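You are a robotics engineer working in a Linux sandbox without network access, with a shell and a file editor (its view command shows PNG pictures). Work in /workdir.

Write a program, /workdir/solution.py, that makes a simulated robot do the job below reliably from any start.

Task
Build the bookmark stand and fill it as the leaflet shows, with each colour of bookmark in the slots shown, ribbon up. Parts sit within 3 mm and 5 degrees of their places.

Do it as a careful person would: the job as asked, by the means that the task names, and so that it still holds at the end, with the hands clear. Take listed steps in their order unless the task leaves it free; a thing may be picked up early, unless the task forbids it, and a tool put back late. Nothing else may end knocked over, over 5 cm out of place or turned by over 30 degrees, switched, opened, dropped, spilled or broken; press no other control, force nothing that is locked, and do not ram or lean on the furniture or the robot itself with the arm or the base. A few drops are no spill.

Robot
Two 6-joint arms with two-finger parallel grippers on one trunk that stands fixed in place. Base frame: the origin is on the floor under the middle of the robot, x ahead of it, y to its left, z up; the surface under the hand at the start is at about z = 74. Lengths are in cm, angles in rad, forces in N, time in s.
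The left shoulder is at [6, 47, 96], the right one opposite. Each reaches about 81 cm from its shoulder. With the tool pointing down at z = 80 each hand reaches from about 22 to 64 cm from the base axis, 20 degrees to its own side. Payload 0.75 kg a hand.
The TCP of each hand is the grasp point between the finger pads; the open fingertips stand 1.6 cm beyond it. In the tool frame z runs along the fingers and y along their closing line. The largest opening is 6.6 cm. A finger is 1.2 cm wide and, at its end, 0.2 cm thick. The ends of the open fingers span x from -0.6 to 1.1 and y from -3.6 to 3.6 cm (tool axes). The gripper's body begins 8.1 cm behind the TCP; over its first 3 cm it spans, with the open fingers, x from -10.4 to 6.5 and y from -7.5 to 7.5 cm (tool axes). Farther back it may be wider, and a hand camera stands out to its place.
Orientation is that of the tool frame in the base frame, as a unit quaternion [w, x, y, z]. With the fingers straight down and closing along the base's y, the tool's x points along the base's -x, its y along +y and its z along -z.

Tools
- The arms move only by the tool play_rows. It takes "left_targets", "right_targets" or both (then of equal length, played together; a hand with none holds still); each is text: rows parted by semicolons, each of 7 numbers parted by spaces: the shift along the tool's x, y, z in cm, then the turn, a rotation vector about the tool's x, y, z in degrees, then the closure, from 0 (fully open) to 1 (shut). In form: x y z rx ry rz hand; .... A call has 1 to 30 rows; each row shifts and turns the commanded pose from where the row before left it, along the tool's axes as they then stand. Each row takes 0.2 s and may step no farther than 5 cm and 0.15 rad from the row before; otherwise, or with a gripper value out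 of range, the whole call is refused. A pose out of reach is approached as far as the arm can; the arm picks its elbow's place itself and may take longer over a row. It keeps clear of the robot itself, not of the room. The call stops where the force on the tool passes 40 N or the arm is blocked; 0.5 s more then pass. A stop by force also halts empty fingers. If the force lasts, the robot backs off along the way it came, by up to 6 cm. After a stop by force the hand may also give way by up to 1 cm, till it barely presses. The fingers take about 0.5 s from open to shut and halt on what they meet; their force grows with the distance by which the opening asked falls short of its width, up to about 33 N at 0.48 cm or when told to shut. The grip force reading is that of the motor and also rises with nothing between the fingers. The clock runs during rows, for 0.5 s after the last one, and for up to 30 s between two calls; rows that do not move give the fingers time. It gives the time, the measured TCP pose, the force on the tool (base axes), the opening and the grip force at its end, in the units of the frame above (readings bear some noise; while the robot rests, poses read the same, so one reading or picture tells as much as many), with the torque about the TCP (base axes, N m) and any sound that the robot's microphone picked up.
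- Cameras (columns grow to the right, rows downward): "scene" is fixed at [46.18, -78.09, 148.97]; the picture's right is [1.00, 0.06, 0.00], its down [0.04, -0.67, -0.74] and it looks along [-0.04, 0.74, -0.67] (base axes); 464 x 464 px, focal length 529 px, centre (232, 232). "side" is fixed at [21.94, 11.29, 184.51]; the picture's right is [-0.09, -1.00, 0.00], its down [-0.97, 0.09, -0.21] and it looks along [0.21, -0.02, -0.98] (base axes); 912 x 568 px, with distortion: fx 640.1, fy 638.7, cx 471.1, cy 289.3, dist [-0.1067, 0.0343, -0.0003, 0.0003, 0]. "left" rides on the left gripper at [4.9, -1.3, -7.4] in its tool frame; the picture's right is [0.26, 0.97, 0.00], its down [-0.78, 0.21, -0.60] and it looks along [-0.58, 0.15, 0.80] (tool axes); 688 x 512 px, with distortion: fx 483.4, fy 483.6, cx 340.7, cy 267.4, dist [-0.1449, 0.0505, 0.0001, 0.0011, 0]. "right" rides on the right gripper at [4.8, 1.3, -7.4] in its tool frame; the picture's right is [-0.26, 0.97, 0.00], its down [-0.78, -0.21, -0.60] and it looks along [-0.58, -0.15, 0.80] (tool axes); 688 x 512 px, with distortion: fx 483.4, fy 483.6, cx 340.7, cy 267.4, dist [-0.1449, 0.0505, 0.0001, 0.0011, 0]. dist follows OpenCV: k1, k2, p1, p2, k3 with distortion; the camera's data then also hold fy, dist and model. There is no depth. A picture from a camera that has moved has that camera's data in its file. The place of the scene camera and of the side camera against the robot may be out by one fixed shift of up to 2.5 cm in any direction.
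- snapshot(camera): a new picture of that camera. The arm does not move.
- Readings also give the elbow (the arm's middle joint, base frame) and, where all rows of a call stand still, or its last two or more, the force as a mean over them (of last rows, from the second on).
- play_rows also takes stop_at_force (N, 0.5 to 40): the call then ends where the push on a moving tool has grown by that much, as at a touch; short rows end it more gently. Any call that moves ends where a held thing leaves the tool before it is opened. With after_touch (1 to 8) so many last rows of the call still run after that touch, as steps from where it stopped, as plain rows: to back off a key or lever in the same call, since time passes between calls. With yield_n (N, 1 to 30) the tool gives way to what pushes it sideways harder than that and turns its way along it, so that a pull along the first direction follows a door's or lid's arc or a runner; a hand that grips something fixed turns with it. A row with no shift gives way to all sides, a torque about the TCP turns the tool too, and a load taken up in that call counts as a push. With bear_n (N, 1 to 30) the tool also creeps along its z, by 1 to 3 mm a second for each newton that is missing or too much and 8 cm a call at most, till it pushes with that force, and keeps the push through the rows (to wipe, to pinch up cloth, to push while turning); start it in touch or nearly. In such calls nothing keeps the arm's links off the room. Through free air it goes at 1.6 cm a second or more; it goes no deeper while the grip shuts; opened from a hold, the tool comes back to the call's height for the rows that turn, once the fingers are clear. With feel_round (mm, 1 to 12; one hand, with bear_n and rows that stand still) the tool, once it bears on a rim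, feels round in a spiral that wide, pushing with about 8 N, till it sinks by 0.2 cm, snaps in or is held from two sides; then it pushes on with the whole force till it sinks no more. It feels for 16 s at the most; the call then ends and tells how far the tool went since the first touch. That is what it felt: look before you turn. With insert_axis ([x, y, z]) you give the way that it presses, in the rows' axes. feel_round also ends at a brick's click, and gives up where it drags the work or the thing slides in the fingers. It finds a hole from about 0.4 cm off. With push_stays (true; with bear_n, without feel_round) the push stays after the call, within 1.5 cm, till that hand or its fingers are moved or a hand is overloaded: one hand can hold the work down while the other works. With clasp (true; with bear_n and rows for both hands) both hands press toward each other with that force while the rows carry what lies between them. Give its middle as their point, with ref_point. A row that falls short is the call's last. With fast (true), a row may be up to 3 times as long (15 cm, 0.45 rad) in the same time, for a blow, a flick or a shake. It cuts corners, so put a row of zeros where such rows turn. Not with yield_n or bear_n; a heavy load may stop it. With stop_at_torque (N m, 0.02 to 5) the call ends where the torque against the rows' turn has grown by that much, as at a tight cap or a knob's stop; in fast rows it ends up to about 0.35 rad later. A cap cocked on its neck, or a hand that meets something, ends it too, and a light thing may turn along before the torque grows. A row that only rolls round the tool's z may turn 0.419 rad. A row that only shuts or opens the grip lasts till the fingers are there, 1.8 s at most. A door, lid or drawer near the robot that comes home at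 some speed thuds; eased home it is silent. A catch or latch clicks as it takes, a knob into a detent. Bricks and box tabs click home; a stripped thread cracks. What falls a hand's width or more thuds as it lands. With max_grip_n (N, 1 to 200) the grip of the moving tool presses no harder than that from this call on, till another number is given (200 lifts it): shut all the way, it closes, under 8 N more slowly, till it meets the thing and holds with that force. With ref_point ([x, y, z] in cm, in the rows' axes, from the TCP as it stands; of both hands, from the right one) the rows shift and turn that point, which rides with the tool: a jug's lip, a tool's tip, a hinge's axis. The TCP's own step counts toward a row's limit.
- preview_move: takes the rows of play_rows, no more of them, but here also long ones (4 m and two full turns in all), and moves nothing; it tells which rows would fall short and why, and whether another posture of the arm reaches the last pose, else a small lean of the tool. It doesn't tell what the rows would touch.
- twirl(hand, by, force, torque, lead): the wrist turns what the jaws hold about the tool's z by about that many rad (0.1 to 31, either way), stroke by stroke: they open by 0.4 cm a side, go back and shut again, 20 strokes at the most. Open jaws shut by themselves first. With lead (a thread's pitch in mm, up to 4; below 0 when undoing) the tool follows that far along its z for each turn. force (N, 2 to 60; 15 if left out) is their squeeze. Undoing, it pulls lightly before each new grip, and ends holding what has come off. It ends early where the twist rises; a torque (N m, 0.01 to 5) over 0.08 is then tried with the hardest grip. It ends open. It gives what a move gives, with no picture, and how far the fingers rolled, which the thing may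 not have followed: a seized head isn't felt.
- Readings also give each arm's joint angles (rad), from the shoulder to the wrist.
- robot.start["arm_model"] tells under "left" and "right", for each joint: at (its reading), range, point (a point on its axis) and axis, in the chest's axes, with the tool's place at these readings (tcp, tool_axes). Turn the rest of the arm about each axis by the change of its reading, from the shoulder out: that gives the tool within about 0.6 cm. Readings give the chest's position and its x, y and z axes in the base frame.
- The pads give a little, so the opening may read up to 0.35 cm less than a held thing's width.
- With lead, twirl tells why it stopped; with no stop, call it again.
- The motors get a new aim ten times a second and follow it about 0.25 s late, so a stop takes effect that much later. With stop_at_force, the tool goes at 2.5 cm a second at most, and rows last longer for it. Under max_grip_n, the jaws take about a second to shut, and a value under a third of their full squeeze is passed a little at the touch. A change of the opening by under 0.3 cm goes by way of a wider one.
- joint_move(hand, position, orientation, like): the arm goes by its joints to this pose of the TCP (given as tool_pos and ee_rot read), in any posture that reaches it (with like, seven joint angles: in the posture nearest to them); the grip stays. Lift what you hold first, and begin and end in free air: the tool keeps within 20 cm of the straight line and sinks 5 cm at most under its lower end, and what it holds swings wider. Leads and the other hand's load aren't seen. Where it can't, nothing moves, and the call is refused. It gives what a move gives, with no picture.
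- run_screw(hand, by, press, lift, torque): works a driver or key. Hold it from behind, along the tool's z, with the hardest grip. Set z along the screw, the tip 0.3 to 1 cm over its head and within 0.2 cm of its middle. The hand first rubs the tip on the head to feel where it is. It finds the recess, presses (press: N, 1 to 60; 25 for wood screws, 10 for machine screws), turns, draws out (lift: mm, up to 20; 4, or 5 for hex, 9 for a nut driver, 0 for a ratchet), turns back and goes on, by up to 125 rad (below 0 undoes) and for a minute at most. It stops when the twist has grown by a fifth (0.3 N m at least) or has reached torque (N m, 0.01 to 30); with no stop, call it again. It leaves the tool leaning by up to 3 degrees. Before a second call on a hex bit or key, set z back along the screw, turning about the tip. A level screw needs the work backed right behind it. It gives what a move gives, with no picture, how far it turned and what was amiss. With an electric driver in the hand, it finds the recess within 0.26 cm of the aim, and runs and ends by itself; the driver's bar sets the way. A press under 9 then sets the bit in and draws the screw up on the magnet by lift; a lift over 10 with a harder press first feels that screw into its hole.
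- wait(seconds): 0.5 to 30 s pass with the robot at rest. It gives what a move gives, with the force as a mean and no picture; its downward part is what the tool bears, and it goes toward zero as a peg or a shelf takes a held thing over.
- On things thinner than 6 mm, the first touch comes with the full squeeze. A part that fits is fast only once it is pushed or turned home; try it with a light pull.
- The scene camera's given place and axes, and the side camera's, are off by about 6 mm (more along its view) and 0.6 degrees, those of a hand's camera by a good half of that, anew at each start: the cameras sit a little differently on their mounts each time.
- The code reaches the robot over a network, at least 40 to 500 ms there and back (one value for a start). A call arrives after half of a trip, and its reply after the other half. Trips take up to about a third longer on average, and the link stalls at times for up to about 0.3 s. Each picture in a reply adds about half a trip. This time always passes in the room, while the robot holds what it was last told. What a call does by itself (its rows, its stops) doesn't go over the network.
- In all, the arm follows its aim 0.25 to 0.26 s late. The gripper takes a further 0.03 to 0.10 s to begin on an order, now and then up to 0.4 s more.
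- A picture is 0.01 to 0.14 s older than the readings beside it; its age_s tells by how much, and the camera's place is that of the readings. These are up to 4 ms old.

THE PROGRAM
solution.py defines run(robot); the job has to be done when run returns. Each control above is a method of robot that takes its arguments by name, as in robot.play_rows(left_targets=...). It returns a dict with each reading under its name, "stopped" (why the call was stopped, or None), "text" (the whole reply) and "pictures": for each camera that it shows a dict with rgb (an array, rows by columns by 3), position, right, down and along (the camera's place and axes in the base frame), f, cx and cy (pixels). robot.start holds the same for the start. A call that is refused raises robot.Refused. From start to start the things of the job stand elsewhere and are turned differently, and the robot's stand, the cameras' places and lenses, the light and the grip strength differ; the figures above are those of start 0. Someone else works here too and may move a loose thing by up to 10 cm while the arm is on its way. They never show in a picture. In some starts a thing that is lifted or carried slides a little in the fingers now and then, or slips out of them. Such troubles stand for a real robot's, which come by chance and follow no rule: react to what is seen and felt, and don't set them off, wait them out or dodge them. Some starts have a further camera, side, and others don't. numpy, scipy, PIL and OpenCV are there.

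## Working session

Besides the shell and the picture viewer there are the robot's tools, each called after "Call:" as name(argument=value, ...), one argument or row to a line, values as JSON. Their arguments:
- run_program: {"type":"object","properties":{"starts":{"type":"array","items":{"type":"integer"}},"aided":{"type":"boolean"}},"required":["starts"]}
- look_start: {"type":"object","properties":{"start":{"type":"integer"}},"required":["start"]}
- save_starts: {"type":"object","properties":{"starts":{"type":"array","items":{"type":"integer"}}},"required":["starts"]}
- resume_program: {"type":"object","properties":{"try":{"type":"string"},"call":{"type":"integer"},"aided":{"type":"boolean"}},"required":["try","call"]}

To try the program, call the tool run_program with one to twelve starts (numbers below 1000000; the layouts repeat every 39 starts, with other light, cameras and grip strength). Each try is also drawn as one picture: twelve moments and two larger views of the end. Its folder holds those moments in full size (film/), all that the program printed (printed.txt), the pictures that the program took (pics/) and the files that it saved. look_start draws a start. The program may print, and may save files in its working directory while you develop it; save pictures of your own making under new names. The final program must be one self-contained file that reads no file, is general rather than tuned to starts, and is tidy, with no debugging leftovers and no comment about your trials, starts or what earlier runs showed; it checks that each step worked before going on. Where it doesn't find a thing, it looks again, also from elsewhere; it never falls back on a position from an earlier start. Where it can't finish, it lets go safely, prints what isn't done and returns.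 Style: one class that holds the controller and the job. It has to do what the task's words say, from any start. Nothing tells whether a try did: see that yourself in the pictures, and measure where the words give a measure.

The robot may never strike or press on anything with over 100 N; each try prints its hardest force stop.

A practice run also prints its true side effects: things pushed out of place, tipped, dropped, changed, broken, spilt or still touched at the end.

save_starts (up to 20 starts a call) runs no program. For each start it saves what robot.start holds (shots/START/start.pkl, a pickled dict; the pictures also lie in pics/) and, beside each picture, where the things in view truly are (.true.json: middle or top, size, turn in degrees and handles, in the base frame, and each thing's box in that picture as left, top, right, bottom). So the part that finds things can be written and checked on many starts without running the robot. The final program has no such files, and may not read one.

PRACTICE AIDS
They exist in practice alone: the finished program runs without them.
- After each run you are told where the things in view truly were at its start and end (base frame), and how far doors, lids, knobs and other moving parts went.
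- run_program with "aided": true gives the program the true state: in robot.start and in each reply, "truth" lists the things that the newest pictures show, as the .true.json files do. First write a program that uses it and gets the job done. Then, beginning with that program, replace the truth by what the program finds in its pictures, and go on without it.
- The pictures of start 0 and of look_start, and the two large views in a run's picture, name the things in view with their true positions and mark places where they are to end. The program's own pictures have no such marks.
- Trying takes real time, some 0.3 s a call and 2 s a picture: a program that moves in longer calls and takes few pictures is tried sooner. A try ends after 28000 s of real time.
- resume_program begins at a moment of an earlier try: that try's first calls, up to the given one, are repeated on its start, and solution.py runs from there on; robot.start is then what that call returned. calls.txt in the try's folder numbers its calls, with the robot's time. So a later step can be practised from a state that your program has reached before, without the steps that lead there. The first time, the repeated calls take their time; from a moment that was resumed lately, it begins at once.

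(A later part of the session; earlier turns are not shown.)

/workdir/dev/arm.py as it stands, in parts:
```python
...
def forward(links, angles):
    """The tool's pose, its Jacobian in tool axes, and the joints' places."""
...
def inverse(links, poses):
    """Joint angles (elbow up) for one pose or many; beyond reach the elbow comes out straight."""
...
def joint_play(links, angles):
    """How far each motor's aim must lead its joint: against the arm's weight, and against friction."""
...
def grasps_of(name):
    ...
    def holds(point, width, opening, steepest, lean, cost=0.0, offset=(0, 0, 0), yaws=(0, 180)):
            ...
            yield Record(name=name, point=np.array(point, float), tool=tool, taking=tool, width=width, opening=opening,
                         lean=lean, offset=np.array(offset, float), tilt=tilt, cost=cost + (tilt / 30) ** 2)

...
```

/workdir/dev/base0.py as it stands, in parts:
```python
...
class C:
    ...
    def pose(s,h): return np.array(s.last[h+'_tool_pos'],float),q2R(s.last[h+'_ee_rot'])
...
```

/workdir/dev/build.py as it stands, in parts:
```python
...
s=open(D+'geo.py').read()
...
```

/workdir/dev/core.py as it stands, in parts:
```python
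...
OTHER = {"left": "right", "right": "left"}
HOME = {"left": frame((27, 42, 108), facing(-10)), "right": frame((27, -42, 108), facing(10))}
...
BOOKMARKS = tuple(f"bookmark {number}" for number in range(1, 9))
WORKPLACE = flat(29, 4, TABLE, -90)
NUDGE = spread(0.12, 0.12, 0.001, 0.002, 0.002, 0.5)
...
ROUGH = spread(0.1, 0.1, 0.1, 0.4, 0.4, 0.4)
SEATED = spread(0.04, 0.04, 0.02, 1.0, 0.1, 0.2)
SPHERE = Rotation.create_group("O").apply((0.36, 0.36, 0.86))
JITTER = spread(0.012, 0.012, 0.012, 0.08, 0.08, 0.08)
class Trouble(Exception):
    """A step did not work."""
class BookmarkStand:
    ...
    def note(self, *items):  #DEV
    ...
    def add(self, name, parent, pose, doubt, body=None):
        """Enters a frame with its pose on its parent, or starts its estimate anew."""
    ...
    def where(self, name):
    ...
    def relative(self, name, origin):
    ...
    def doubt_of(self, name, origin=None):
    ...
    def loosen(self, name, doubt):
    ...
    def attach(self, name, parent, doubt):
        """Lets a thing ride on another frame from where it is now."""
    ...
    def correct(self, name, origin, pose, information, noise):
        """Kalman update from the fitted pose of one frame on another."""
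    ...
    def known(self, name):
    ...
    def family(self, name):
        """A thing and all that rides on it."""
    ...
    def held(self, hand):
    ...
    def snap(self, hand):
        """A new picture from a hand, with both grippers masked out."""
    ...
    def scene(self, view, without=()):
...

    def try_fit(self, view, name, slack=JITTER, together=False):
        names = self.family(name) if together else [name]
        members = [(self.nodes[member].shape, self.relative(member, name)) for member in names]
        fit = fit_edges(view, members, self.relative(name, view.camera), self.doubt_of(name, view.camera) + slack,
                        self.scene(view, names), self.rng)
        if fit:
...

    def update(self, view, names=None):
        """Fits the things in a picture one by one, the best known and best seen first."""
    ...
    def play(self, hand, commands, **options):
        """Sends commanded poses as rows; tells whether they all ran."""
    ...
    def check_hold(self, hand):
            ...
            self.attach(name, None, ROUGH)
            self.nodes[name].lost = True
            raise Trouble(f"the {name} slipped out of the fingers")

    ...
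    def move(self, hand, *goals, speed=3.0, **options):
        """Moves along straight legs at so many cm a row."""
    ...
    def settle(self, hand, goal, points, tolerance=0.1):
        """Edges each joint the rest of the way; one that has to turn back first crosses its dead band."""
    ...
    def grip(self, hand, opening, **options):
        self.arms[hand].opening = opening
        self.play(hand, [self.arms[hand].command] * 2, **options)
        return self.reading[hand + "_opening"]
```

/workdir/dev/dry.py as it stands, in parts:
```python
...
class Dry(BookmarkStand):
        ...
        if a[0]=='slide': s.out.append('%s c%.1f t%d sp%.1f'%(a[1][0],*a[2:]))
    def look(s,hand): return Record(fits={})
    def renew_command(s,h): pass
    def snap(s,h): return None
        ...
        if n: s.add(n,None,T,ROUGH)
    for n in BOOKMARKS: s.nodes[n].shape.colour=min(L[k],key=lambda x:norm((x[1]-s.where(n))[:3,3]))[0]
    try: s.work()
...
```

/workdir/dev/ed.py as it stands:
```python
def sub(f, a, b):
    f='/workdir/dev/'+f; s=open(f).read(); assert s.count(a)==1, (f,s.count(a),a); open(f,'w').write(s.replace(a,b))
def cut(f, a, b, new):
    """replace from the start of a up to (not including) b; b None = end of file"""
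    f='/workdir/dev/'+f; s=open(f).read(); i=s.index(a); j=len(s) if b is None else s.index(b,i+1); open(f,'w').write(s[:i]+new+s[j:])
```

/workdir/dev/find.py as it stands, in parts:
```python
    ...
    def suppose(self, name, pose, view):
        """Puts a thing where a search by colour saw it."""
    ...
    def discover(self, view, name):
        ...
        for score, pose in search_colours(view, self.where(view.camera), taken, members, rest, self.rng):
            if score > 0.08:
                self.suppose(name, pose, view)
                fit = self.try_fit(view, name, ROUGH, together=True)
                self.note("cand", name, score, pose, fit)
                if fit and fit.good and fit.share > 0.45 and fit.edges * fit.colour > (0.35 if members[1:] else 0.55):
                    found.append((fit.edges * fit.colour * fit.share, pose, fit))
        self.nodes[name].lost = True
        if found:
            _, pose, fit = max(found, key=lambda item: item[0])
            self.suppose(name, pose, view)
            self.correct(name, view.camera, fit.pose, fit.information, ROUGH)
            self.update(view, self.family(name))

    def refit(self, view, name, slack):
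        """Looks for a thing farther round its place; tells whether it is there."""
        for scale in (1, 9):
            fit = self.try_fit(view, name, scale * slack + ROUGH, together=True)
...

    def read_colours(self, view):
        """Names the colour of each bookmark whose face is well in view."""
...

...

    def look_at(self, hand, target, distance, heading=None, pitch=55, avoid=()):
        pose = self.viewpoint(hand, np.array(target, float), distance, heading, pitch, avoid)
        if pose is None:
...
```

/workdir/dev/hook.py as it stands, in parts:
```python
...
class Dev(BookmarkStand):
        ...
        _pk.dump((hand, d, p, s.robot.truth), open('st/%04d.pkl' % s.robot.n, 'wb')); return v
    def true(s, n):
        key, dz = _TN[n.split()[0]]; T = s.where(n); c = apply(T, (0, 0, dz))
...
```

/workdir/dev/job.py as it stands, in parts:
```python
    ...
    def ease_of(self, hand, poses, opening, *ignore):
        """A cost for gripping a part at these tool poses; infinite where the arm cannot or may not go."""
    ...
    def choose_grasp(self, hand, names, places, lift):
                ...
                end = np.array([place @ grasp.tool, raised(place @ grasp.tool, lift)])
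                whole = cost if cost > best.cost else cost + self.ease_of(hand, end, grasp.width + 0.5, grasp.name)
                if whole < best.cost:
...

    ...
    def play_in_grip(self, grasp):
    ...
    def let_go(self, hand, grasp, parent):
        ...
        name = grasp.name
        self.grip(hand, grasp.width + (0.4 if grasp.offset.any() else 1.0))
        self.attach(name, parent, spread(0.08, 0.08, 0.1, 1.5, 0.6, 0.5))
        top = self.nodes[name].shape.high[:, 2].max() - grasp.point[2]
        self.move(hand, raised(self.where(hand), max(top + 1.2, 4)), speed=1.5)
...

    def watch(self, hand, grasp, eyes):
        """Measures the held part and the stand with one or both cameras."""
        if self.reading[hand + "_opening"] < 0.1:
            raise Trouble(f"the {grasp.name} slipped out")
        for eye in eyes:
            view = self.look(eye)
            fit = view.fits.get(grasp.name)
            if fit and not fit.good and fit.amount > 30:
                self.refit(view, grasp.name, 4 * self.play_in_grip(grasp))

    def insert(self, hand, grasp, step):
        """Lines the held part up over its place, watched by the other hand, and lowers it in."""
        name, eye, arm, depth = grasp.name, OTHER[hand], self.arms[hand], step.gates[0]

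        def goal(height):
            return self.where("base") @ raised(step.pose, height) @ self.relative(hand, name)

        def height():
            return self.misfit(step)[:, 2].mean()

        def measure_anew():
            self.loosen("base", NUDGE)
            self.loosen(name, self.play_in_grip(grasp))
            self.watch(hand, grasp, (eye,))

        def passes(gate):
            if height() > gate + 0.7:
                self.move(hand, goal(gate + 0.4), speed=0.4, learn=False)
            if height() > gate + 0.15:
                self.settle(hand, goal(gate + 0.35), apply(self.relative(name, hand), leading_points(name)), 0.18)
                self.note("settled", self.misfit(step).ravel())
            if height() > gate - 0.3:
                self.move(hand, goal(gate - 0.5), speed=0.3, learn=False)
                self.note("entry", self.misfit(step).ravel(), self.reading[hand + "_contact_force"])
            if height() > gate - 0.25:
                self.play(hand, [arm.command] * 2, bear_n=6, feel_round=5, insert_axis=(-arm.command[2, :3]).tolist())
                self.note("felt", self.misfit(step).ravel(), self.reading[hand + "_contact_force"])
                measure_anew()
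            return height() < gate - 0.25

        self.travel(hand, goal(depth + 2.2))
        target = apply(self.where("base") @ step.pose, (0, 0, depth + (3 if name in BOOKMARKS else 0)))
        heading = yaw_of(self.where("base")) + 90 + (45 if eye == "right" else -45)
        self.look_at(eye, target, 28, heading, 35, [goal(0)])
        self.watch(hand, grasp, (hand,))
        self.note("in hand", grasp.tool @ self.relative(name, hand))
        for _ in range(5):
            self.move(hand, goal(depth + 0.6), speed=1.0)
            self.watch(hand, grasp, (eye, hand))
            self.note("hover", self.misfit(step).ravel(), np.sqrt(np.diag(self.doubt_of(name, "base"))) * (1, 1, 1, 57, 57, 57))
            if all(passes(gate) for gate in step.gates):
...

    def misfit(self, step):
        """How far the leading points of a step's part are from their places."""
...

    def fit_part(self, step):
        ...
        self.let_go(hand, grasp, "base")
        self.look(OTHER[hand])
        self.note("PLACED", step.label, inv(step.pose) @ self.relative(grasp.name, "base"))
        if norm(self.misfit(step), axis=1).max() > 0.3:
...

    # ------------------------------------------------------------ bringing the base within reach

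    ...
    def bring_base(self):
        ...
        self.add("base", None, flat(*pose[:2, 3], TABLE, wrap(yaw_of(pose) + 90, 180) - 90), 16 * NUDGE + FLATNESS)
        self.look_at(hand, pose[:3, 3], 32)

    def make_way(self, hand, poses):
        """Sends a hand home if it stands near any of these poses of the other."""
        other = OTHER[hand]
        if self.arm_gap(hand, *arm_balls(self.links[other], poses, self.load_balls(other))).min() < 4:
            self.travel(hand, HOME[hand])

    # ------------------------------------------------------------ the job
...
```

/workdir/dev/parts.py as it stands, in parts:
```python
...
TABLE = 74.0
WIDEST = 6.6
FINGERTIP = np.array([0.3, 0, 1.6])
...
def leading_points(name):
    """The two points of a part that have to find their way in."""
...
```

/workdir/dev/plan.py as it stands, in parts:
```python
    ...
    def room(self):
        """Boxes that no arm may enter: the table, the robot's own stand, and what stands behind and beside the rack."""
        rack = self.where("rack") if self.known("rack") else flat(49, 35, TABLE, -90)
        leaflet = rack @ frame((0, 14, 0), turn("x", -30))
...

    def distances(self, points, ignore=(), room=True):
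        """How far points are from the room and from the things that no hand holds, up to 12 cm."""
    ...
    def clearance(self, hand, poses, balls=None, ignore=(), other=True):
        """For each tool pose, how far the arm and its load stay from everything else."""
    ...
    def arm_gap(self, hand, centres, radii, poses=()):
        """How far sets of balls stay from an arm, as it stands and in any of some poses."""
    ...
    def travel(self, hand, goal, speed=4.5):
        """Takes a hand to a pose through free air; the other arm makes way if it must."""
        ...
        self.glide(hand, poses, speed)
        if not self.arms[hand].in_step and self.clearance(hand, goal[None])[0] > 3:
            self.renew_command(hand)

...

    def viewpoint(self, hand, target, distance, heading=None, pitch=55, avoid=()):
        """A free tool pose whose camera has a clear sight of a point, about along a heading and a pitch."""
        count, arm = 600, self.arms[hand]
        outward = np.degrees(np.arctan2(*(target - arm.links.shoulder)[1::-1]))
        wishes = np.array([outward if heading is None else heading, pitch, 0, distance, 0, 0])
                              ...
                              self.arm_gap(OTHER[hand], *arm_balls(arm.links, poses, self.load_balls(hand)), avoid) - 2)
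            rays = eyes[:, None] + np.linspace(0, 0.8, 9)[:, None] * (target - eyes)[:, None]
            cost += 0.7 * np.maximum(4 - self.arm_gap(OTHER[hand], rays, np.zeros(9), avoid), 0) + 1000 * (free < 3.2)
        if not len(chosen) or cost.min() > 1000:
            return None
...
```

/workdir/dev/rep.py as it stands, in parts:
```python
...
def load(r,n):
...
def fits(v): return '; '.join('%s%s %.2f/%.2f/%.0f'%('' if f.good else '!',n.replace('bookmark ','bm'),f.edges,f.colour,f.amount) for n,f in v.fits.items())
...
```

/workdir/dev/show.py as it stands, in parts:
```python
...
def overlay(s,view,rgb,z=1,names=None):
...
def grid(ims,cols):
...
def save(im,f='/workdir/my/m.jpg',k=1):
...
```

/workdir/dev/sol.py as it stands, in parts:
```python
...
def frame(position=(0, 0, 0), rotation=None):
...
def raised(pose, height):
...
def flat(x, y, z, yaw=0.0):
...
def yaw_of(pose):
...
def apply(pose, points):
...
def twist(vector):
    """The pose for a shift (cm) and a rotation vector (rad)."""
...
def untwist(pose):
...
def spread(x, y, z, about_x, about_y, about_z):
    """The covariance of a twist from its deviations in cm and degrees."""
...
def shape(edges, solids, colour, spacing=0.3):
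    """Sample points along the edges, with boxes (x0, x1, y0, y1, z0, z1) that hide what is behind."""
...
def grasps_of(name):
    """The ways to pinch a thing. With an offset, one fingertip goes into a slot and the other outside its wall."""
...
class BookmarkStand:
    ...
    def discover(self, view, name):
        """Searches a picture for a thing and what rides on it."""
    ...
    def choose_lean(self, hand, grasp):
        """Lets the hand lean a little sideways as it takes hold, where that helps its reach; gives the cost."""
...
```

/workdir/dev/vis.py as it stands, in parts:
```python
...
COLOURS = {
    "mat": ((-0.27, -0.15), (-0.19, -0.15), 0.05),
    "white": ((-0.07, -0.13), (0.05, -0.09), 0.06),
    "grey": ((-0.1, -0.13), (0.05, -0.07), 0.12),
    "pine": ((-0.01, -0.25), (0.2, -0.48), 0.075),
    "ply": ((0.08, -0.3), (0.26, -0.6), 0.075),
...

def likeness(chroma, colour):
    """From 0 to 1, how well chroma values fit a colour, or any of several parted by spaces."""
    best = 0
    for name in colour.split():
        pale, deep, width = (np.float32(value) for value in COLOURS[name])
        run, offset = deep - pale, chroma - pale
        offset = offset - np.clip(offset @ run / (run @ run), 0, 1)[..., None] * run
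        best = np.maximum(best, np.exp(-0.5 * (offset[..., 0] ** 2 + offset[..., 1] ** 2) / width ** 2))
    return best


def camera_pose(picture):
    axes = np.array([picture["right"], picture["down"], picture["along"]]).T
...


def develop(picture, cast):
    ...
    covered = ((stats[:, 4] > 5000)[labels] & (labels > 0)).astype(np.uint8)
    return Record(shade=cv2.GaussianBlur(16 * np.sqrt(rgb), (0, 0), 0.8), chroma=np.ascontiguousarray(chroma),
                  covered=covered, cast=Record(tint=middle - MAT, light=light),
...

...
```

```bash
cd /workdir/dev; export OMP_NUM_THREADS=1
python3 - <<'EOF'
from ed import *
# glare
cut('vis.py','def likeness','def camera_pose','''def likeness(chroma, colour):
    """From 0 to 1, how well chroma values fit a colour, or any of several parted by spaces. Glare fits all by half."""
    best = 0.6 * chroma[..., 2] * (colour != "mat")
    for name in colour.split():
        pale, deep, width = (np.float32(value) for value in COLOURS[name])
        run, offset = deep - pale, chroma[..., :2] - pale
        offset = offset - np.clip(offset @ run / (run @ run), 0, 1)[..., None] * run
        best = np.maximum(best, np.exp(-0.5 * (offset[..., 0] ** 2 + offset[..., 1] ** 2) / width ** 2))
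    return best


''')
sub('vis.py','''    return Record(shade=cv2.GaussianBlur(16 * np.sqrt(rgb), (0, 0), 0.8), chroma=np.ascontiguousarray(chroma),''','''    glare = np.clip((soft.min(2) - 200) / 30, 0, 1)
    return Record(shade=cv2.GaussianBlur(16 * np.sqrt(rgb), (0, 0), 0.8), chroma=np.dstack([chroma, glare]),''')
sub('core.py','''    def try_fit(self, view, name, slack=JITTER, together=False):''','''    def try_fit(self, view, name, slack=JITTER, together=False, start=None):''')
sub('core.py','''        fit = fit_edges(view, members, self.relative(name, view.camera), self.doubt_of(name, view.camera) + slack,
                        self.scene(view, names), self.rng)''','''        fit = fit_edges(view, members, self.relative(name, view.camera) if start is None else start,
                        self.doubt_of(name, view.camera) + slack, self.scene(view, names), self.rng)''')
cut('find.py','''            if score > 0.08:''','''        self.nodes[name].lost = True
        if found''','''            self.suppose(name, pose, view)
            fit = None
            for _ in range(4 if score > 0.08 else 0):
                fit = self.try_fit(view, name, ROUGH, together=True, start=fit and fit.pose)
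                self.note("cand", name, score, pose, fit)
                if fit and fit.good and fit.share > 0.45 and fit.edges * fit.colour > (0.38 if members[1:] else 0.55):
                    found.append((fit.edges * fit.colour * fit.share, pose, fit))
                if not fit or fit.edges > 0.8 or fit.colour < 0.35:
                    break
''')
EOF
python3 build.py; A="014_1 014_0 014_2"; B="014_3 014_4 014_5 014_6 014_13 013_0 013_4"; python3 disc.py $A > /tmp/d1 & python3 disc.py $B; wait; cat /tmp/d1
```

```text
miss 014_3 10 holder 0.79; miss 014_4 10 holder 0.66; miss 014_5 5 rail 1 0.80; FALSE 014_5 5 rail 2
miss 014_13 5 rail 1 0.66; miss 014_13 10 holder 0.88; miss 013_4 10 holder 0.64; 
 {'rack': (7, 7), 'orange': (16, 18), 'holder': (8, 12), 'pine': (9, 9)} 80s
miss 014_1 10 holder 0.75; miss 014_1 16 holder 0.96; miss 014_1 18 holder 0.63; miss 014_1 34 holder 0.69; miss 014_1 36 rack 1.00; miss 014_1 40 holder 0.89; 
 {'rack': (9, 10), 'orange': (19, 19), 'holder': (4, 9), 'pine': (8, 8)} 91s
```

```bash
cd /workdir/dev; export OMP_NUM_THREADS=1; cat > c6.py <<'EOF'
from rep import *
L=pickle.load(open('layouts.pkl','rb'));ims=[]
for r,n in (('014_1',16),('014_1',40),('014_13',10)):
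    k=int(r.split('_')[1]);s,h,p=load(r,n);s.loud=False;s.nodes['holder'].lost=True
    for b in BOOKMARKS: s.nodes[b].shape.colour='green pink yellow blue'
    v=s.update(s.snap(h));s.loud=True;s.discover(v,'holder')
    T=[T for c,T in L[k] if c=='holder'][0];s.suppose('holder',T,v);f=None
    for i in range(3):
        f=s.try_fit(v,'holder',ROUGH,True,f and f.pose);print('TRUE',T[:2,3],yaw_of(T),f.edges,f.colour,f.surprise)
    s.correct('holder',v.camera,f.pose,f.information,ROUGH);ims.append(overlay(s,v,p['rgb']));s.update(v,s.family('holder'));print(fits(v))
save(grid(ims,3),k=.62)
EOF
python3 c6.py | cut -c1-330 | tr -s ' ' | sed 's/cand holder //' | paste -sd'|' | fold -w 4000
```

```text
0.40 [ 51.54 -34.28] 82 e0.51 c0.65 sh0.99 su3.1|0.40 [ 51.54 -34.28] 82 e0.49 c0.66 sh0.99 su0.4|0.40 [ 51.54 -34.28] 82 e0.52 c0.65 sh0.99 su0.5|0.40 [ 51.54 -34.28] 82 e0.52 c0.66 sh0.99 su0.1|0.39 [ 51.83 -34.66] -98 e0.50 c0.66 sh0.99 su2.9|0.39 [ 51.83 -34.66] -98 e0.51 c0.65 sh0.99 su0.6|0.39 [ 51.83 -34.66] -98 e0.49 c0.66 sh0.99 su0.3|0.39 [ 51.83 -34.66] -98 e0.48 c0.66 sh0.99 su0.4|0.39 [ 51.75 -34.63] -98 e0.50 c0.66 sh0.99 su2.9|0.39 [ 51.75 -34.63] -98 e0.50 c0.66 sh0.99 su0.6|0.39 [ 51.75 -34.63] -98 e0.42 c0.66 sh0.99 su0.6|0.39 [ 51.75 -34.63] -98 e0.51 c0.66 sh0.99 su0.6|TRUE [ 53.2 -34.2] -92.99999999999999 0.5021960299147326 0.6579427027304573 2.6278147103645395|TRUE [ 53.2 -34.2] -92.99999999999999 0.5094149975354323 0.6551570312493727 0.585093270569614|TRUE [ 53.2 -34.2] -92.99999999999999 0.5071015807849464 0.6579375854246194 0.20084568014145832|holder 0.54/0.71/152; bm8 0.74/0.37/83; bm7 0.73/0.64/79; bm6 0.60/0.71/76; bm4 0.62/0.67/84; bm5 0.62/0.74/75; bm3 0.65/0.72/83; bm2 0.60/0.63/82; bm1 0.63/0.62/79|0.33 [ 51.43 -34.59] -97 e0.50 c0.66 sh0.96 su2.8|0.33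 [ 51.43 -34.59] -97 e0.51 c0.67 sh0.96 su0.4|0.33 [ 51.43 -34.59] -97 e0.51 c0.66 sh0.95 su0.6|0.33 [ 51.43 -34.59] -97 e0.50 c0.67 sh0.95 su0.6|0.33 [ 51.23 -34.6 ] -97 e0.50 c0.66 sh0.96 su2.9|0.33 [ 51.23 -34.6 ] -97 e0.51 c0.67 sh0.96 su0.4|0.33 [ 51.23 -34.6 ] -97 e0.51 c0.67 sh0.96 su0.1|0.33 [ 51.23 -34.6 ] -97 e0.50 c0.67 sh0.96 su0.6|0.31 [ 51.44 -34.22] 86 e0.50 c0.66 sh0.96 su2.5|0.31 [ 51.44 -34.22] 86 e0.50 c0.67 sh0.96 su0.6|0.31 [ 51.44 -34.22] 86 e0.51 c0.67 sh0.95 su0.5|0.31 [ 51.44 -34.22] 86 e0.51 c0.67 sh0.96 su0.2|TRUE [ 53.2 -34.2] -92.99999999999999 0.49616718212240274 0.6640436659877287 2.290806384450091|TRUE [ 53.2 -34.2] -92.99999999999999 0.5078594547378457 0.6677164290127791 0.5166639710089779|TRUE [ 53.2 -34.2] -92.99999999999999 0.5132462450227444 0.6643674997900163 0.17176140649167865|base 0.52/0.89/8; holder 0.55/0.68/125; !bm8 0.77/0.27/83; bm7 0.78/0.69/82; bm6 0.68/0.82/78; bm5 0.63/0.79/77; bm4 0.62/0.76/82; bm3 0.60/0.75/83; bm2 0.54/0.69/82; bm1 0.52/0.56/52|0.16 [ 49.58 -13.18] -172 e0.21 c0.61 sh0.82 su2.7|0.16 [ 49.58 -13.18] -172 e0.17 c0.62 sh0.88 su1.9|0.16 [ 49.58 -13.18] -172 e0.21 c0.62 sh0.83 su2.4|0.16 [ 49.58 -13.18] -172 e0.21 c0.62 sh0.83 su0.3|0.14 [ 52.04 -18.98] 34 e0.21 c0.70 sh0.91 su1.7|0.14 [ 52.04 -18.98] 34 e0.22 c0.68 sh0.91 su0.8|0.14 [ 52.04 -18.98] 34 e0.22 c0.68 sh0.91 su0.2|0.14 [ 52.04 -18.98] 34 e0.22 c0.67 sh0.91 su1.2|0.12 [ 52.53 -19.72] -100 e0.19 c0.60 sh0.95 su1.1|0.12 [ 52.53 -19.72] -100 e0.24 c0.61 sh0.99 su1.8|0.12 [ 52.53 -19.72] -100 e0.24 c0.60 sh0.99 su1.3|0.12 [ 52.53 -19.72] -100 e0.43 c0.64 sh0.99 su4.1|TRUE [ 54.18 -20.23] -83.0 0.4179021748419874 0.6340205950014944 1.8629103718703708|TRUE [ 54.18 -20.23] -83.0 0.4538816465801846 0.6435618834628462 0.5710345819309008|TRUE [ 54.18 -20.23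] -83.0 0.4550476377079374 0.6439690928964364 0.7573377512116048|rack 0.47/0.97/47; rail 1 0.83/0.90/22; sign 0.74/0.96/12; holder 0.57/0.47/126; bm5 0.60/0.67/70; bm1 0.61/0.60/73; !bm2 0.18/0.79/71; !bm6 0.25/0.82/67; bm3 0.69/0.77/68; !bm4 0.25/0.40/65; bm7 0.64/0.90/60; bm8 0.58/0.55/37
```

View /workdir/my/m.jpg

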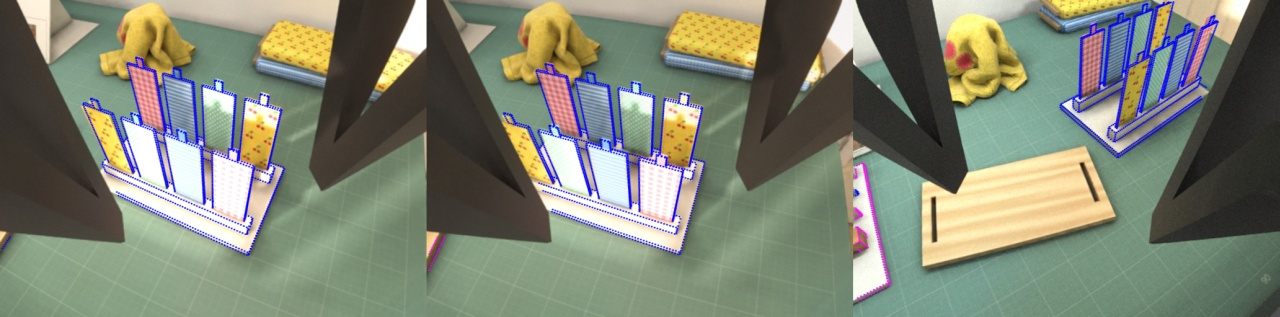

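```bash
cd /workdir/dev; export OMP_NUM_THREADS=1; python3 - <<'EOF'
from ed import *
sub('find.py','for _ in range(4 if score > 0.08 else 0):','for _ in range(2 if score > 0.08 else 0):')
sub('find.py','(0.38 if members[1:] else 0.55)','(0.28 if members[1:] else 0.55)')
sub('find.py','''            self.update(view, self.family(name))

    def refit''','''            self.update(view, self.family(name))
            if name == "rack" and "room" not in self.nodes:
                self.add("room", None, flat(*self.where("rack")[:3, 3], -90), JITTER)

    def refit''')
sub('plan.py','''rack = self.where("rack") if self.known("rack") else flat(49, 35, TABLE, -90)''','''rack = self.where("room") if "room" in self.nodes else flat(49, 28, TABLE, -90)''')
sub('dry.py',"    for n in BOOKMARKS: s.nodes","    s.add('room',None,s.where('rack'),JITTER)\n    for n in BOOKMARKS: s.nodes")
# viewpoints: several points must be in clear sight
sub('plan.py','''    def viewpoint(self, hand, target, distance, heading=None, pitch=55, avoid=()):
        """A free tool pose whose camera has a clear sight of a point, about along a heading and a pitch."""
        count, arm = 600, self.arms[hand]
''','''    def viewpoint(self, hand, points, distance, heading=None, pitch=55, avoid=()):
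        """A free tool pose whose camera has a clear sight of some points, about along a heading and a pitch."""
        count, arm, target = 600, self.arms[hand], points.mean(0)
''')
sub('plan.py','''            rays = eyes[:, None] + np.linspace(0, 0.8, 9)[:, None] * (target - eyes)[:, None]
            cost += 0.7 * np.maximum(4 - self.arm_gap(OTHER[hand], rays, np.zeros(9), avoid), 0) + 1000 * (free < 3.2)
''','''            cost += 1000 * (free < 3.2)
            for point in points:
                rays = eyes[:, None] + np.linspace(0, 0.8, 12)[:, None] * (point - eyes)[:, None]
                past_arm = self.arm_gap(OTHER[hand], rays, np.zeros(12), avoid)
                past_things = self.distances(rays).min(1)
                cost += (0.7 * np.maximum(4 - past_arm, 0) + 4 * np.clip(1 - past_things, 0, 2)) / len(points)
''')
sub('find.py','self.viewpoint(hand, np.array(target, float),','self.viewpoint(hand, np.array(points, float, ndmin=2),')
sub('find.py','def look_at(self, hand, target,','def look_at(self, hand, points,')
sub('plan.py','self.clearance(hand, goal[None])[0] > 3:','self.clearance(hand, goal[None])[0] > 0.8:')
sub('core.py','''        self.arms[hand].opening = opening
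        self.play(hand, [self.arms[hand].command] * 2, **options)
''','''        """Opens or shuts the fingers, each joint's aim amid its dead band so that the arm stays put."""
        arm = self.arms[hand]
        arm.opening, arm.way = opening, np.zeros(6)
        rest = arm.angles + joint_play(arm.links, arm.angles)[0] + arm.learnt.mean(0)
        self.play(hand, [forward(arm.links, rest)[0]] * 3, **options)
''')
sub('arm.py','''lean=lean, offset=np.array(offset, float),''','''release=width + 0.4 if any(offset) else opening, lean=lean, offset=np.array(offset, float),
                        ''')
sub('job.py','self.ease_of(hand, end, grasp.width + 0.5, grasp.name)','self.ease_of(hand, end, grasp.release, grasp.name)')
sub('job.py','''        self.grip(hand, grasp.width + (0.4 if grasp.offset.any() else 1.0))
        self.attach(name, parent, spread(0.08, 0.08, 0.1, 1.5, 0.6, 0.5))
''','''        self.attach(name, parent, SETTLING)
        self.grip(hand, grasp.release)
''')
sub('core.py','SEATED = spread(0.04, 0.04, 0.02, 1.0, 0.1, 0.2)','SETTLING = spread(0.1, 0.1, 0.12, 2.0, 0.6, 0.5)\nSEATED = spread(0.04, 0.04, 0.02, 2.0, 0.1, 0.2)')
cut('job.py','    def insert(','    def misfit','''    def insert(self, hand, grasp, step):
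        """Lines the held part up over its place, watched by the other hand, and lowers it in."""
        name, eye, arm, depth = grasp.name, OTHER[hand], self.arms[hand], step.gates[0]

        def goal(height):
            return self.where("base") @ raised(step.pose, height) @ self.relative(hand, name)

        def height():
            return self.misfit(step)[:, 2].max()

        def measure_anew():
            self.loosen("base", NUDGE)
            self.loosen(name, self.play_in_grip(grasp))
            self.watch(hand, grasp, (eye,))

        def passes(gate):
            """The arm scatters about as much as the fit allows, so it may take several light tries."""
            for attempt in range(6):
                if attempt or height() > gate + 0.7:
                    self.move(hand, goal(gate + 0.4), speed=0.4, learn=False)
                self.settle(hand, goal(gate + 0.35), apply(self.relative(name, hand), leading_points(name)), 0.17)
                self.note("settled", self.misfit(step).ravel())
                self.move(hand, goal(gate - 0.45), speed=0.3, learn=False)
                self.note("entry", gate, self.misfit(step).ravel(), self.reading[hand + "_contact_force"])
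                if height() > gate - 0.3 and np.abs(self.misfit(step)[:, :2]).max() < 0.2:
                    self.play(hand, [raised(arm.command, -0.3)] * 2)
                measure_anew()
                self.note("seen", self.misfit(step).ravel())
                if height() < gate - 0.2:
                    return True
                if norm(self.misfit(step) - (0, 0, gate), axis=1).max() > 1.2:
                    break
            return False

        self.travel(hand, goal(depth + 2.2))
        self.look_at_place(eye, step, 45, [goal(0)])
        self.watch(hand, grasp, (hand,))
        self.note("in hand", grasp.tool @ self.relative(name, hand))
        for _ in range(3):
            self.move(hand, goal(depth + 0.6), speed=1.0)
            self.watch(hand, grasp, (eye, hand))
            self.note("hover", self.misfit(step).ravel(), np.sqrt(np.diag(self.doubt_of(name, "base"))) * (1, 1, 1, 57, 57, 57))
            if all(passes(gate) for gate in step.gates):
                for push in (0.15, 0.5):
                    self.move(hand, goal(-push), speed=0.4, learn=False)
                    self.note("down", self.misfit(step).ravel(), self.reading[hand + "_contact_force"])
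                    measure_anew()
                    self.note("seen", self.misfit(step).ravel())
                    if height() < 0.2:
                        return
            self.move(hand, raised(self.where(hand), depth + 0.8 - self.misfit(step)[:, 2].min()), speed=0.6, learn=False)
            measure_anew()
        raise Trouble(f"the {name} does not go in")

    def look_at_place(self, eye, step, aside, avoid=()):
        """Looks at a step's place from the front, so many degrees toward the looking arm's side."""
        ends = leading_points(step.part)
        points = apply(self.where("base") @ step.pose, [*(ends + (0, 0, step.gates[0] + 0.5)),
                                                       (0, 0, 12 if step.part in BOOKMARKS else 2)])
        heading = yaw_of(self.where("base")) + 90 + (aside if eye == "right" else -aside)
        return self.look_at(eye, points, 28, heading, 38, avoid)

    def confirm(self, eye, step):
        """Checks that a part sits in its place, from more sides if in doubt."""
        for aside in (None, 20, 70):
            view = self.look(eye) if aside is None else self.look_at_place(eye, step, aside)
            if view and self.sees(view, step.part, 4 * SETTLING):
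                self.note("PLACED", step.label, inv(step.pose) @ self.relative(step.part, "base"))
                if norm(self.misfit(step), axis=1).max() < 0.3:
                    lean = untwist(inv(step.pose) @ self.relative(step.part, "base")) * (0, 0, 0, 1, 0, 0)
                    self.add(step.part, "base", step.pose @ twist(lean * (step.part in BOOKMARKS)), SEATED)
                    step.done = True
                    return
            self.loosen(step.part, SETTLING)
        raise Trouble(f"the {step.label} does not sit in its place")

''')
cut('job.py','''        self.look(OTHER[hand])
        self.note("PLACED"''','    # ------------------------------------------------------------ bringing','''        self.confirm(OTHER[hand], step)

''')
cut('job.py','''        if self.reading[hand + "_opening"] < 0.1:
            raise Trouble(f"the {grasp.name} slipped out")''','    def insert(','''        for eye in eyes:
            self.sees(self.look(eye), grasp.name, 4 * self.play_in_grip(grasp))

''')
sub('find.py','''    def read_colours''','''    def sees(self, view, name, slack):
        """Whether a picture shows a thing at its place or near it."""
        fit = view.fits.get(name)
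        return bool(fit) and (fit.good or fit.amount > 30 and self.refit(view, name, slack))

    def read_colours''')
sub('job.py','''        self.look_at(hand, pose[:3, 3], 32)
''','''        self.look_at(hand, pose[:3, 3], 32)
        if not self.base_in_place():
            raise Trouble("the base has not arrived")

    def base_in_place(self):
        offset = inv(WORKPLACE) @ self.where("base")
        return self.known("base") and norm(offset[:2, 3]) < 3 and abs(yaw_of(offset)) < 7
''')
sub('hook.py','''    def true(s, n):''','''    def play(s, hand, commands, **kw):
        a = s.arms[hand]; rec = dict(n=s.robot.n, hand=hand, q0=a.angles.copy(), c0=inverse(a.links, a.command), c=inverse(a.links, np.array(commands)), way=a.way.copy(), learnt=a.learnt.copy(), held=s.held(hand), by=[f.name for f in _tb.extract_stack(limit=5)][:-1])
        try: return super().play(hand, commands, **kw)
        finally:
            rec.update(q1=a.angles.copy(), F=s.reading[hand + '_contact_force'], o=s.reading[hand + '_opening']); _pk.dump(rec, open('moves.pkl', 'ab'))
    def true(s, n):''')
sub('dry.py',"    def look(s,hand): return Record(fits={})","    def look(s,hand): return Record(fits={})\n    def sees(s,*a): return True")
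EOF
python3 build.py dev; python3 dry.py 0 2| cut -c1-400
```

```text
0 9s 1677 r c1.2 t0 sp0.4 s1:15,0/0/0.6 s2:15,12/0/1.8 bb:0,0/-89/0.0 r1*:0,0/-89/3.0 r2:0,0/-89/1.4 sign:0,0/-89/0.0 b2:-15,0/-89/0.3 router-0.6 b4:5,0/90/0.0 b1:0,0/-89/0.0 b3:0,0/-89/0.0 b8:-25,0/-89/0.7 router-0.5 b6:-15,0/-89/0.2 b7:0,0/-89/0.0 b5:0,0/-89/0.0
2 9s 1750 l c0.3 t15 sp0.3 r1:20,0/-150/0.4 s1:15,0/0/0.3 s2:25,0/0/0.9 bb:0,0/-90/0.0 r1*:0,0/-90/3.0 r2:0,0/-90/1.4 sign:0,0/-90/0.0 b2:-15,0/-90/0.3 b4:5,0/89/0.0 b1:0,0/-90/0.0 b3:0,0/-90/0.0 b8:-25,0/-90/0.7 b6:-15,0/-90/0.2 b7:0,0/-90/0.0 b5:0,0/-90/0.0
```

```bash
cd /workdir/dev; python3 -c "
from ed import *
sub('arm.py','if any(offset) else opening,','if any(offset) else min(opening, 3.5),')"; python3 build.py dev
```

```text
(no output)
```

Call:
run_program(
  starts=[13,1,2,5],
  aided=true,
)

```text
start 13: the program ran to its end; ended at 666 s after 358 calls; force stops 0; side effects: none; picture: runs/015_start13/film.png
truly, at the start (base frame, cm): bookmark stand base middle [46.0, 9.8, 74.7], turned -105.0 degrees; stepped side middle [63.9, 49.7, 80.1], turned -90.0 degrees; stepped side middle [63.9, 35.3, 80.1], turned -90.0 degrees; slotted rail middle [34.7, 43.0, 75.1], turned 63.0 degrees; slotted rail middle [50.7, 42.5, 75.9], turned -90.0 degrees; pink sign middle [55.3, 42.5, 76.8], turned -90.0 degrees; blue back board middle [59.5, 42.5, 77.6], turned -90.0 degrees; green bookmark middle [59.1, -22.6, 82.7], turned -83.0 degrees; pink bookmark middle [50.8, -29.4, 82.7], turned -83.0 degrees; yellow bookmark middle [48.6, -12.1, 82.7], turned -83.0 degrees; blue bookmark middle [58.2, -16.9, 82.7], turned -83.0 degrees; yellow bookmark middle [59.8, -28.3, 82.7], turned -83.0 degrees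; blue bookmark middle [50.2, -23.6, 82.7], turned -83.0 degrees; green bookmark middle [49.5, -17.8, 82.7], turned -83.0 degrees; pink bookmark middle [57.8, -11.1, 82.7], turned -83.0 degrees; wood parts board middle [54.5, 42.5, 75.9], turned -90.0 degrees
truly, at the end (base frame, cm): bookmark stand base middle [29.8, 4.1, 74.7], turned -89.0 degrees; stepped side middle [29.6, 15.3, 77.7], turned 1.0 degrees; stepped side middle [30.1, -7.1, 77.7], turned 1.0 degrees; slotted rail middle [34.7, 43.0, 75.1], turned 63.0 degrees; slotted rail middle [33.1, 3.5, 81.4], turned 91.0 degrees; pink sign middle [55.2, 42.5, 76.8], turned -90.0 degrees; blue back board middle [35.3, 4.2, 81.4], turned -89.0 degrees; green bookmark middle [59.1, -22.6, 82.7], turned -83.0 degrees; pink bookmark middle [50.8, -29.4, 82.7], turned -83.0 degrees; yellow bookmark middle [48.6, -12.1, 82.7], turned -83.0 degrees; blue bookmark middle [58.2, -16.9, 82.7], turned -83.0 degrees; yellow bookmark middle [59.8, -28.3, 82.7], turned -83.0 degrees; blue bookmark middle [50.2, -23.6, 82.7], turned -83.0 degrees; green bookmark middle [49.5, -17.8, 82.7], turned -83.0 degrees; pink bookmark middle [57.8, -11.1, 82.7], turned -83.0 degrees; bookmark holder middle [54.2, -20.2, 75.6], turned -83.0 degrees
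the rail 2 slipped out of the fingers; trying again
cannot find: rail 2; trying again
cannot find: rail 2; trying again
cannot find: rail 2; trying again
cannot find: rail 2; trying again
cannot find: rail 2; giving up
~^^
  File "solution.py", line 1228, in survey
    raise Trouble("cannot find: " + ", ".join(self.missing()))
<run_path>.Trouble: cannot find: rail 2

start 1: the program ran to its end; ended at 692 s after 440 calls; force stops 0; side effects: none; picture: runs/015_start1/film.png
truly, at the start (base frame, cm): bookmark stand base middle [40.7, -7.3, 74.7], turned 9.0 degrees; stepped side middle [63.9, 34.7, 80.1], turned -90.0 degrees; stepped side middle [63.9, 20.3, 80.1], turned -90.0 degrees; slotted rail middle [35.3, 33.0, 75.1], turned -67.0 degrees; slotted rail middle [50.7, 27.5, 75.9], turned -90.0 degrees; pink sign middle [55.3, 27.5, 76.8], turned -90.0 degrees; blue back board middle [59.5, 27.5, 77.6], turned -90.0 degrees; green bookmark middle [57.7, -37.4, 82.7], turned -93.0 degrees; pink bookmark middle [48.4, -42.7, 82.7], turned -93.0 degrees; yellow bookmark middle [48.9, -25.3, 82.7], turned -93.0 degrees; blue bookmark middle [57.7, -31.6, 82.7], turned -93.0 degrees; yellow bookmark middle [57.4, -43.2, 82.7], turned -93.0 degrees; blue bookmark middle [48.7, -36.9, 82.7], turned -93.0 degrees; green bookmark middle [49.0, -31.1, 82.7], turned -93.0 degrees; pink bookmark middle [58.2, -25.8, 82.7], turned -93.0 degrees; bookmark holder middle [53.2, -34.2, 75.6], turned -93.0 degrees
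truly, at the end (base frame, cm): bookmark stand base middle [31.2, 3.3, 74.7], turned 85.0 degrees; stepped side middle [30.1, -7.8, 77.7], turned -5.0 degrees; stepped side middle [32.2, 14.5, 77.7], turned -5.0 degrees; slotted rail middle [29.0, 3.5, 77.3], turned -95.0 degrees; slotted rail middle [34.5, 3.0, 80.5], turned -96.0 degrees; pink sign middle [25.8, 3.9, 77.6], turned -95.0 degrees; blue back board middle [36.6, 2.8, 81.4], turned -95.0 degrees; green bookmark middle [29.5, 11.2, 84.6], turned -96.0 degrees; pink bookmark middle [48.4, -42.9, 82.7], turned -92.0 degrees; yellow bookmark middle [35.3, 10.7, 87.8], turned -96.0 degrees; blue bookmark middle [28.5, -4.1, 84.6], turned -95.0 degrees; yellow bookmark middle [28.5, 1.1, 84.6], turned -96.0 degrees; blue bookmark middle [35.0, 5.6, 87.8], turned -96.0 degrees; green bookmark middle [48.5, -31.3, 82.7], turned -92.0 degrees; pink bookmark middle [29.4, 6.1, 84.6], turned -96.0 degrees; bookmark holder middle [53.0, -34.4, 75.6], turned -92.0 degrees
y", line 1421, in fit_part
    hand = "right" if names[0] in BOOKMARKS else "left"
                      ~~~~~^^^
IndexError: list index out of range

start 2: the program ran to its end; ended at 827 s after 471 calls; force stops 0; side effects: none; picture: runs/015_start2/film.png
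truly, at the start (base frame, cm): bookmark stand base middle [49.0, -6.3, 74.7], turned -91.0 degrees; stepped side middle [58.9, 29.7, 80.1], turned -90.0 degrees; stepped side middle [58.9, 15.3, 80.1], turned -90.0 degrees; slotted rail middle [35.7, -7.8, 75.1], turned -78.0 degrees; slotted rail middle [45.7, 22.5, 75.9], turned -90.0 degrees; pink sign middle [50.3, 22.5, 76.8], turned -90.0 degrees; blue back board middle [54.5, 22.5, 77.6], turned -90.0 degrees; green bookmark middle [54.1, -40.7, 82.7], turned -79.0 degrees; pink bookmark middle [46.4, -48.1, 82.7], turned -79.0 degrees; yellow bookmark middle [42.7, -31.1, 82.7], turned -79.0 degrees; blue bookmark middle [52.7, -35.0, 82.7], turned -79.0 degrees; yellow bookmark middle [55.2, -46.4, 82.7], turned -79.0 degrees; blue bookmark middle [45.3, -42.4, 82.7], turned -79.0 degrees; green bookmark middle [44.2, -36.7, 82.7], turned -79.0 degrees; pink bookmark middle [51.9, -29.3, 82.7], turned -79.0 degrees; bookmark holder middle [49.0, -38.7, 75.6], turned -79.0 degrees
truly, at the end (base frame, cm): bookmark stand base middle [28.7, 3.7, 74.7], turned -89.0 degrees; stepped side middle [28.9, -7.5, 77.7], turned 1.0 degrees; stepped side middle [28.5, 14.9, 77.7], turned 1.0 degrees; slotted rail middle [26.5, 3.7, 77.3], turned 91.0 degrees; slotted rail middle [32.1, 3.8, 80.5], turned -89.0 degrees; pink sign middle [23.3, 3.6, 77.6], turned -89.0 degrees; blue back board middle [34.1, 3.8, 81.4], turned -89.0 degrees; green bookmark middle [25.8, 11.4, 84.6], turned -89.0 degrees; pink bookmark middle [32.1, -3.8, 87.8], turned 90.0 degrees; yellow bookmark middle [31.9, 11.5, 87.8], turned 90.0 degrees; blue bookmark middle [27.0, -3.9, 84.6], turned 91.0 degrees; yellow bookmark middle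 [26.0, 1.2, 84.6], turned -89.0 degrees; blue bookmark middle [32.0, 6.3, 87.8], turned 90.0 degrees; green bookmark middle [32.7, 1.3, 87.8], turned 91.0 degrees; pink bookmark middle [27.0, 6.3, 84.6], turned -89.0 degrees; bookmark holder middle [48.9, -38.8, 75.6], turned -79.0 degrees

start 5: the program ran to its end; ended at 454 s after 223 calls; force stops 0; side effects: bs mark0 is still touched; picture: runs/015_start5/film.png
truly, at the start (base frame, cm): bookmark stand base middle [44.1, -2.5, 74.7], turned -167.0 degrees; stepped side middle [63.9, 34.7, 80.1], turned -90.0 degrees; stepped side middle [63.9, 20.3, 80.1], turned -90.0 degrees; slotted rail middle [36.5, 21.7, 75.5], turned -126.0 degrees; slotted rail middle [50.7, 27.5, 75.9], turned -90.0 degrees; pink sign middle [55.3, 27.5, 76.8], turned -90.0 degrees; blue back board middle [59.5, 27.5, 77.6], turned -90.0 degrees; green bookmark middle [58.2, -34.9, 82.7], turned -90.0 degrees; pink bookmark middle [49.2, -40.7, 82.7], turned -90.0 degrees; yellow bookmark middle [48.8, -23.3, 82.7], turned -90.0 degrees; blue bookmark middle [57.8, -29.1, 82.7], turned -90.0 degrees; yellow bookmark middle [58.2, -40.7, 82.7], turned -90.0 degrees; blue bookmark middle [49.2, -34.9, 82.7], turned -90.0 degrees; green bookmark middle [49.2, -29.1, 82.7], turned -90.0 degrees; pink bookmark middle [58.2, -23.3, 82.7], turned -90.0 degrees; wood parts board middle [54.5, 27.5, 75.9], turned -90.0 degrees
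truly, at the end (base frame, cm): bookmark stand base middle [30.5, 3.7, 74.7], turned -92.0 degrees; stepped side middle [29.9, -7.5, 77.7], turned -3.0 degrees; stepped side middle [30.9, 14.9, 77.7], turned -3.0 degrees; slotted rail middle [28.3, 3.7, 77.3], turned -92.0 degrees; slotted rail middle [33.8, 3.5, 80.5], turned -92.0 degrees; pink sign middle [25.0, 3.9, 77.6], turned -93.0 degrees; blue back board middle [35.8, 3.4, 81.4], turned -92.0 degrees; green bookmark middle [58.3, -35.0, 86.6], turned -90.0 degrees; pink bookmark middle [49.1, -40.7, 82.7], turned -90.0 degrees; yellow bookmark middle [48.8, -23.3, 82.7], turned -90.0 degrees; blue bookmark middle [57.8, -29.1, 82.7], turned -90.0 degrees; yellow bookmark middle [58.2, -40.7, 82.7], turned -90.0 degrees; blue bookmark middle [49.2, -34.9, 82.7], turned -90.0 degrees; green bookmark middle [49.2, -29.1, 82.7], turned -90.0 degrees; pink bookmark middle [58.2, -23.3, 82.7], turned -90.0 degrees; bookmark holder middle [53.5, -32.0, 75.6], turned -90.0 degrees
the rail 1 slipped out of the fingers; trying again
the right arm finds no free way; trying again
persist
    self.free_hands()
    ~~~~~~~~~~~~~~~^^
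  File "solution.py", line 1532, in free_hands
    raise Trouble("held")
<run_path>.Trouble: held
```

```bash
cd /workdir/dev; cp ../solution.py keep_015.py; ./lg 015_13 -B10 -m1 DROP | cut -c1-150; echo; ./lg 015_5 -B5 -m1 DROP | cut -c1-150; ./lg 015_5 -A6 "STEP green"| cut -c1-150; grep " colour " ../runs/015_start1/log.txt | awk '{print $1,$4,$5,$6,$7,$8}' | tail -5 | paste -sd';'; python3 -c "
import cv2;a=cv2.imread('../runs/015_start2/film.png');print(a.shape);h=a.shape[0];cv2.imwrite('../my/m.jpg',cv2.resize(a[int(h*.58):],None,fx=.75,fy=.75,interpolation=cv2.INTER_AREA))"
```

```text
86 entry 1.0 [-.09 -0. .48 -.09 -.02 .41] [-1.4, 1.5, 1.6]
87 seen [-.1 0. .53 -.1 .03 .53]
88 down [-.13 -.05 -.05 -.13 .04 -.1] [-4.1, 6.0, 3.6]
89 seen [-.08 -.01 -.01 -.08 .04 -.05]
93 PLACED back board [-.09 .02 -.04 -.13 .1 .12]
93 STEP back rail
93 grasp rail 2 4.987 [-1.2 .7 1.73] 0 91.327 .0
100 at grasp [-.09 -.08 -.03 .06 .08 -.07]
101 width .92 [-.09 -.06 -.03 -0. .07 -.07]
105 TEXT ['stopped in row 16 (left hand): the held thing left the tool; the commanded pose is now the measured one']
105 DROP rail 2 [33.3 4.03 85.14 .5 -.1 90.94] .0 st position: [.02, -.0, 95.99]

118 STEP back rail
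118 grasp rail 1 2.987 [-1.2 -.7 1.73] 0 87.808 .0
120 refit rail 1 [.02 .42 -.06 -.08 -.07 -.12] .937 .669
126 at grasp [.03 .01 -.03 .01 .16 .25]
127 width .91 [.04 -.11 -0. .21 .41 .34]
128 DROP rail 1 [49.85 27.7 78.38 1.4 .4 89.91] .0 3]
215 STEP green bookmark of the front row
215 grasp bookmark 2 .444 [0. 0. 12.2] 20 87.81 .0
219 at grasp [.07 .01 .07 .1 -.09 .13]
220 width .17 [.07 -.01 -.01 .09 -0. .09]
222 TROUBLE the right arm finds no free way
 return action(*arguments)
<run_path>.Trouble: the right arm finds no free way
430|676| 5 0.5973272 yellow 0.5973272 pink;434|681| 5 0.52854276 pink 0.5181864 yellow;436|686| 5 0.59999996 yellow 0.59999996 pink;438|689| 5 0.59848845 yellow 0.59848845 pink;440|692| 5 0.59999996 yellow 0.59999996 pink
(1000, 1280, 3)
```

View /workdir/my/m.jpg

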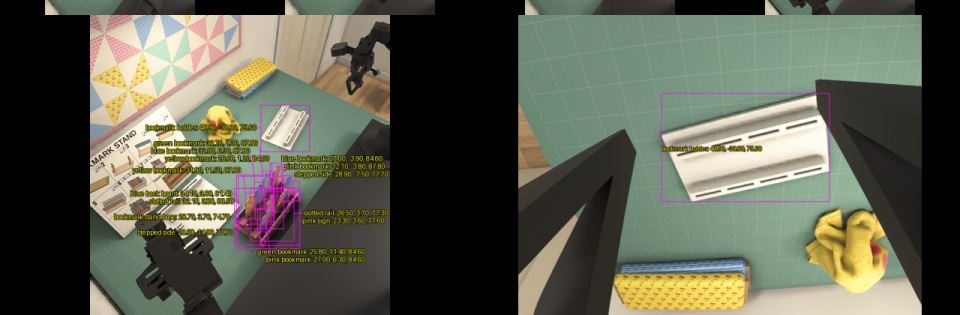

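```bash
cd /workdir/dev
cat > exp5.py <<'EOF'
#---
def finish(s):
    h = 'left'; arm = s.arms[h]; name = 'rail 1' if s.where('rail 1')[0, 3] < s.where('rail 2')[0, 3] else 'rail 2'
    s.travel('right', HOME['right'])
    for depth in (.5, .7, .85, 1.0, 1.3, .7, .85):
        g = min((g for g in grasps_of(name) if g.offset.any() and g.tilt == 0), key=lambda g: s.choose_lean(h, g))
        goal = lambda z, k=1: s.where(name) @ frame(k * g.offset + (0, 0, z + .47)) @ g.tool
        tip = lambda: apply(s.relative(h, name), FINGERTIP) - (g.point[0], g.point[1], 2.2)
        s.travel(h, goal(1.5)); s.look(h); s.look(h); s.grip(h, g.opening); s.move(h, goal(.4)); s.settle(h, goal(.4), FINGERTIP[None])
        s.move(h, goal(-.4), speed=.3, learn=False); a = tip(); s.move(h, goal(-depth), speed=.3, learn=False); b = tip(); F = s.reading['left_contact_force']
        w = s.grip(h, 0); c = tip(); P = s.where(h)
        s.move(h, raised(P, 2), speed=1); W = [s.reading['left_opening']]
        for i in range(3):
            s.move(h, frame((3, 3, 2)) @ P, frame((-3, 2, 3)) @ P, raised(P, 1.5), speed=4); W.append(s.reading['left_opening'])
        s.move(h, P, speed=.5, learn=False); d = tip(); F2 = s.reading['left_contact_force']
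        s.grip(h, g.release); s.move(h, raised(P, 2), speed=1); s.grip(h, WIDEST)
        B = s.where(name); s.loosen(name, 9 * SETTLING); s.look(h)
        s.note('X', depth, a, b, F[2], 'w', w, c, W, d, F2[2], 'moved', inv(B) @ s.where(name))
Dev.finish = finish
EOF
python3 build.py exp5.py; echo /workdir/runs/015_start13/st/step93.state > resume.txt
```

```text
(no output)
```

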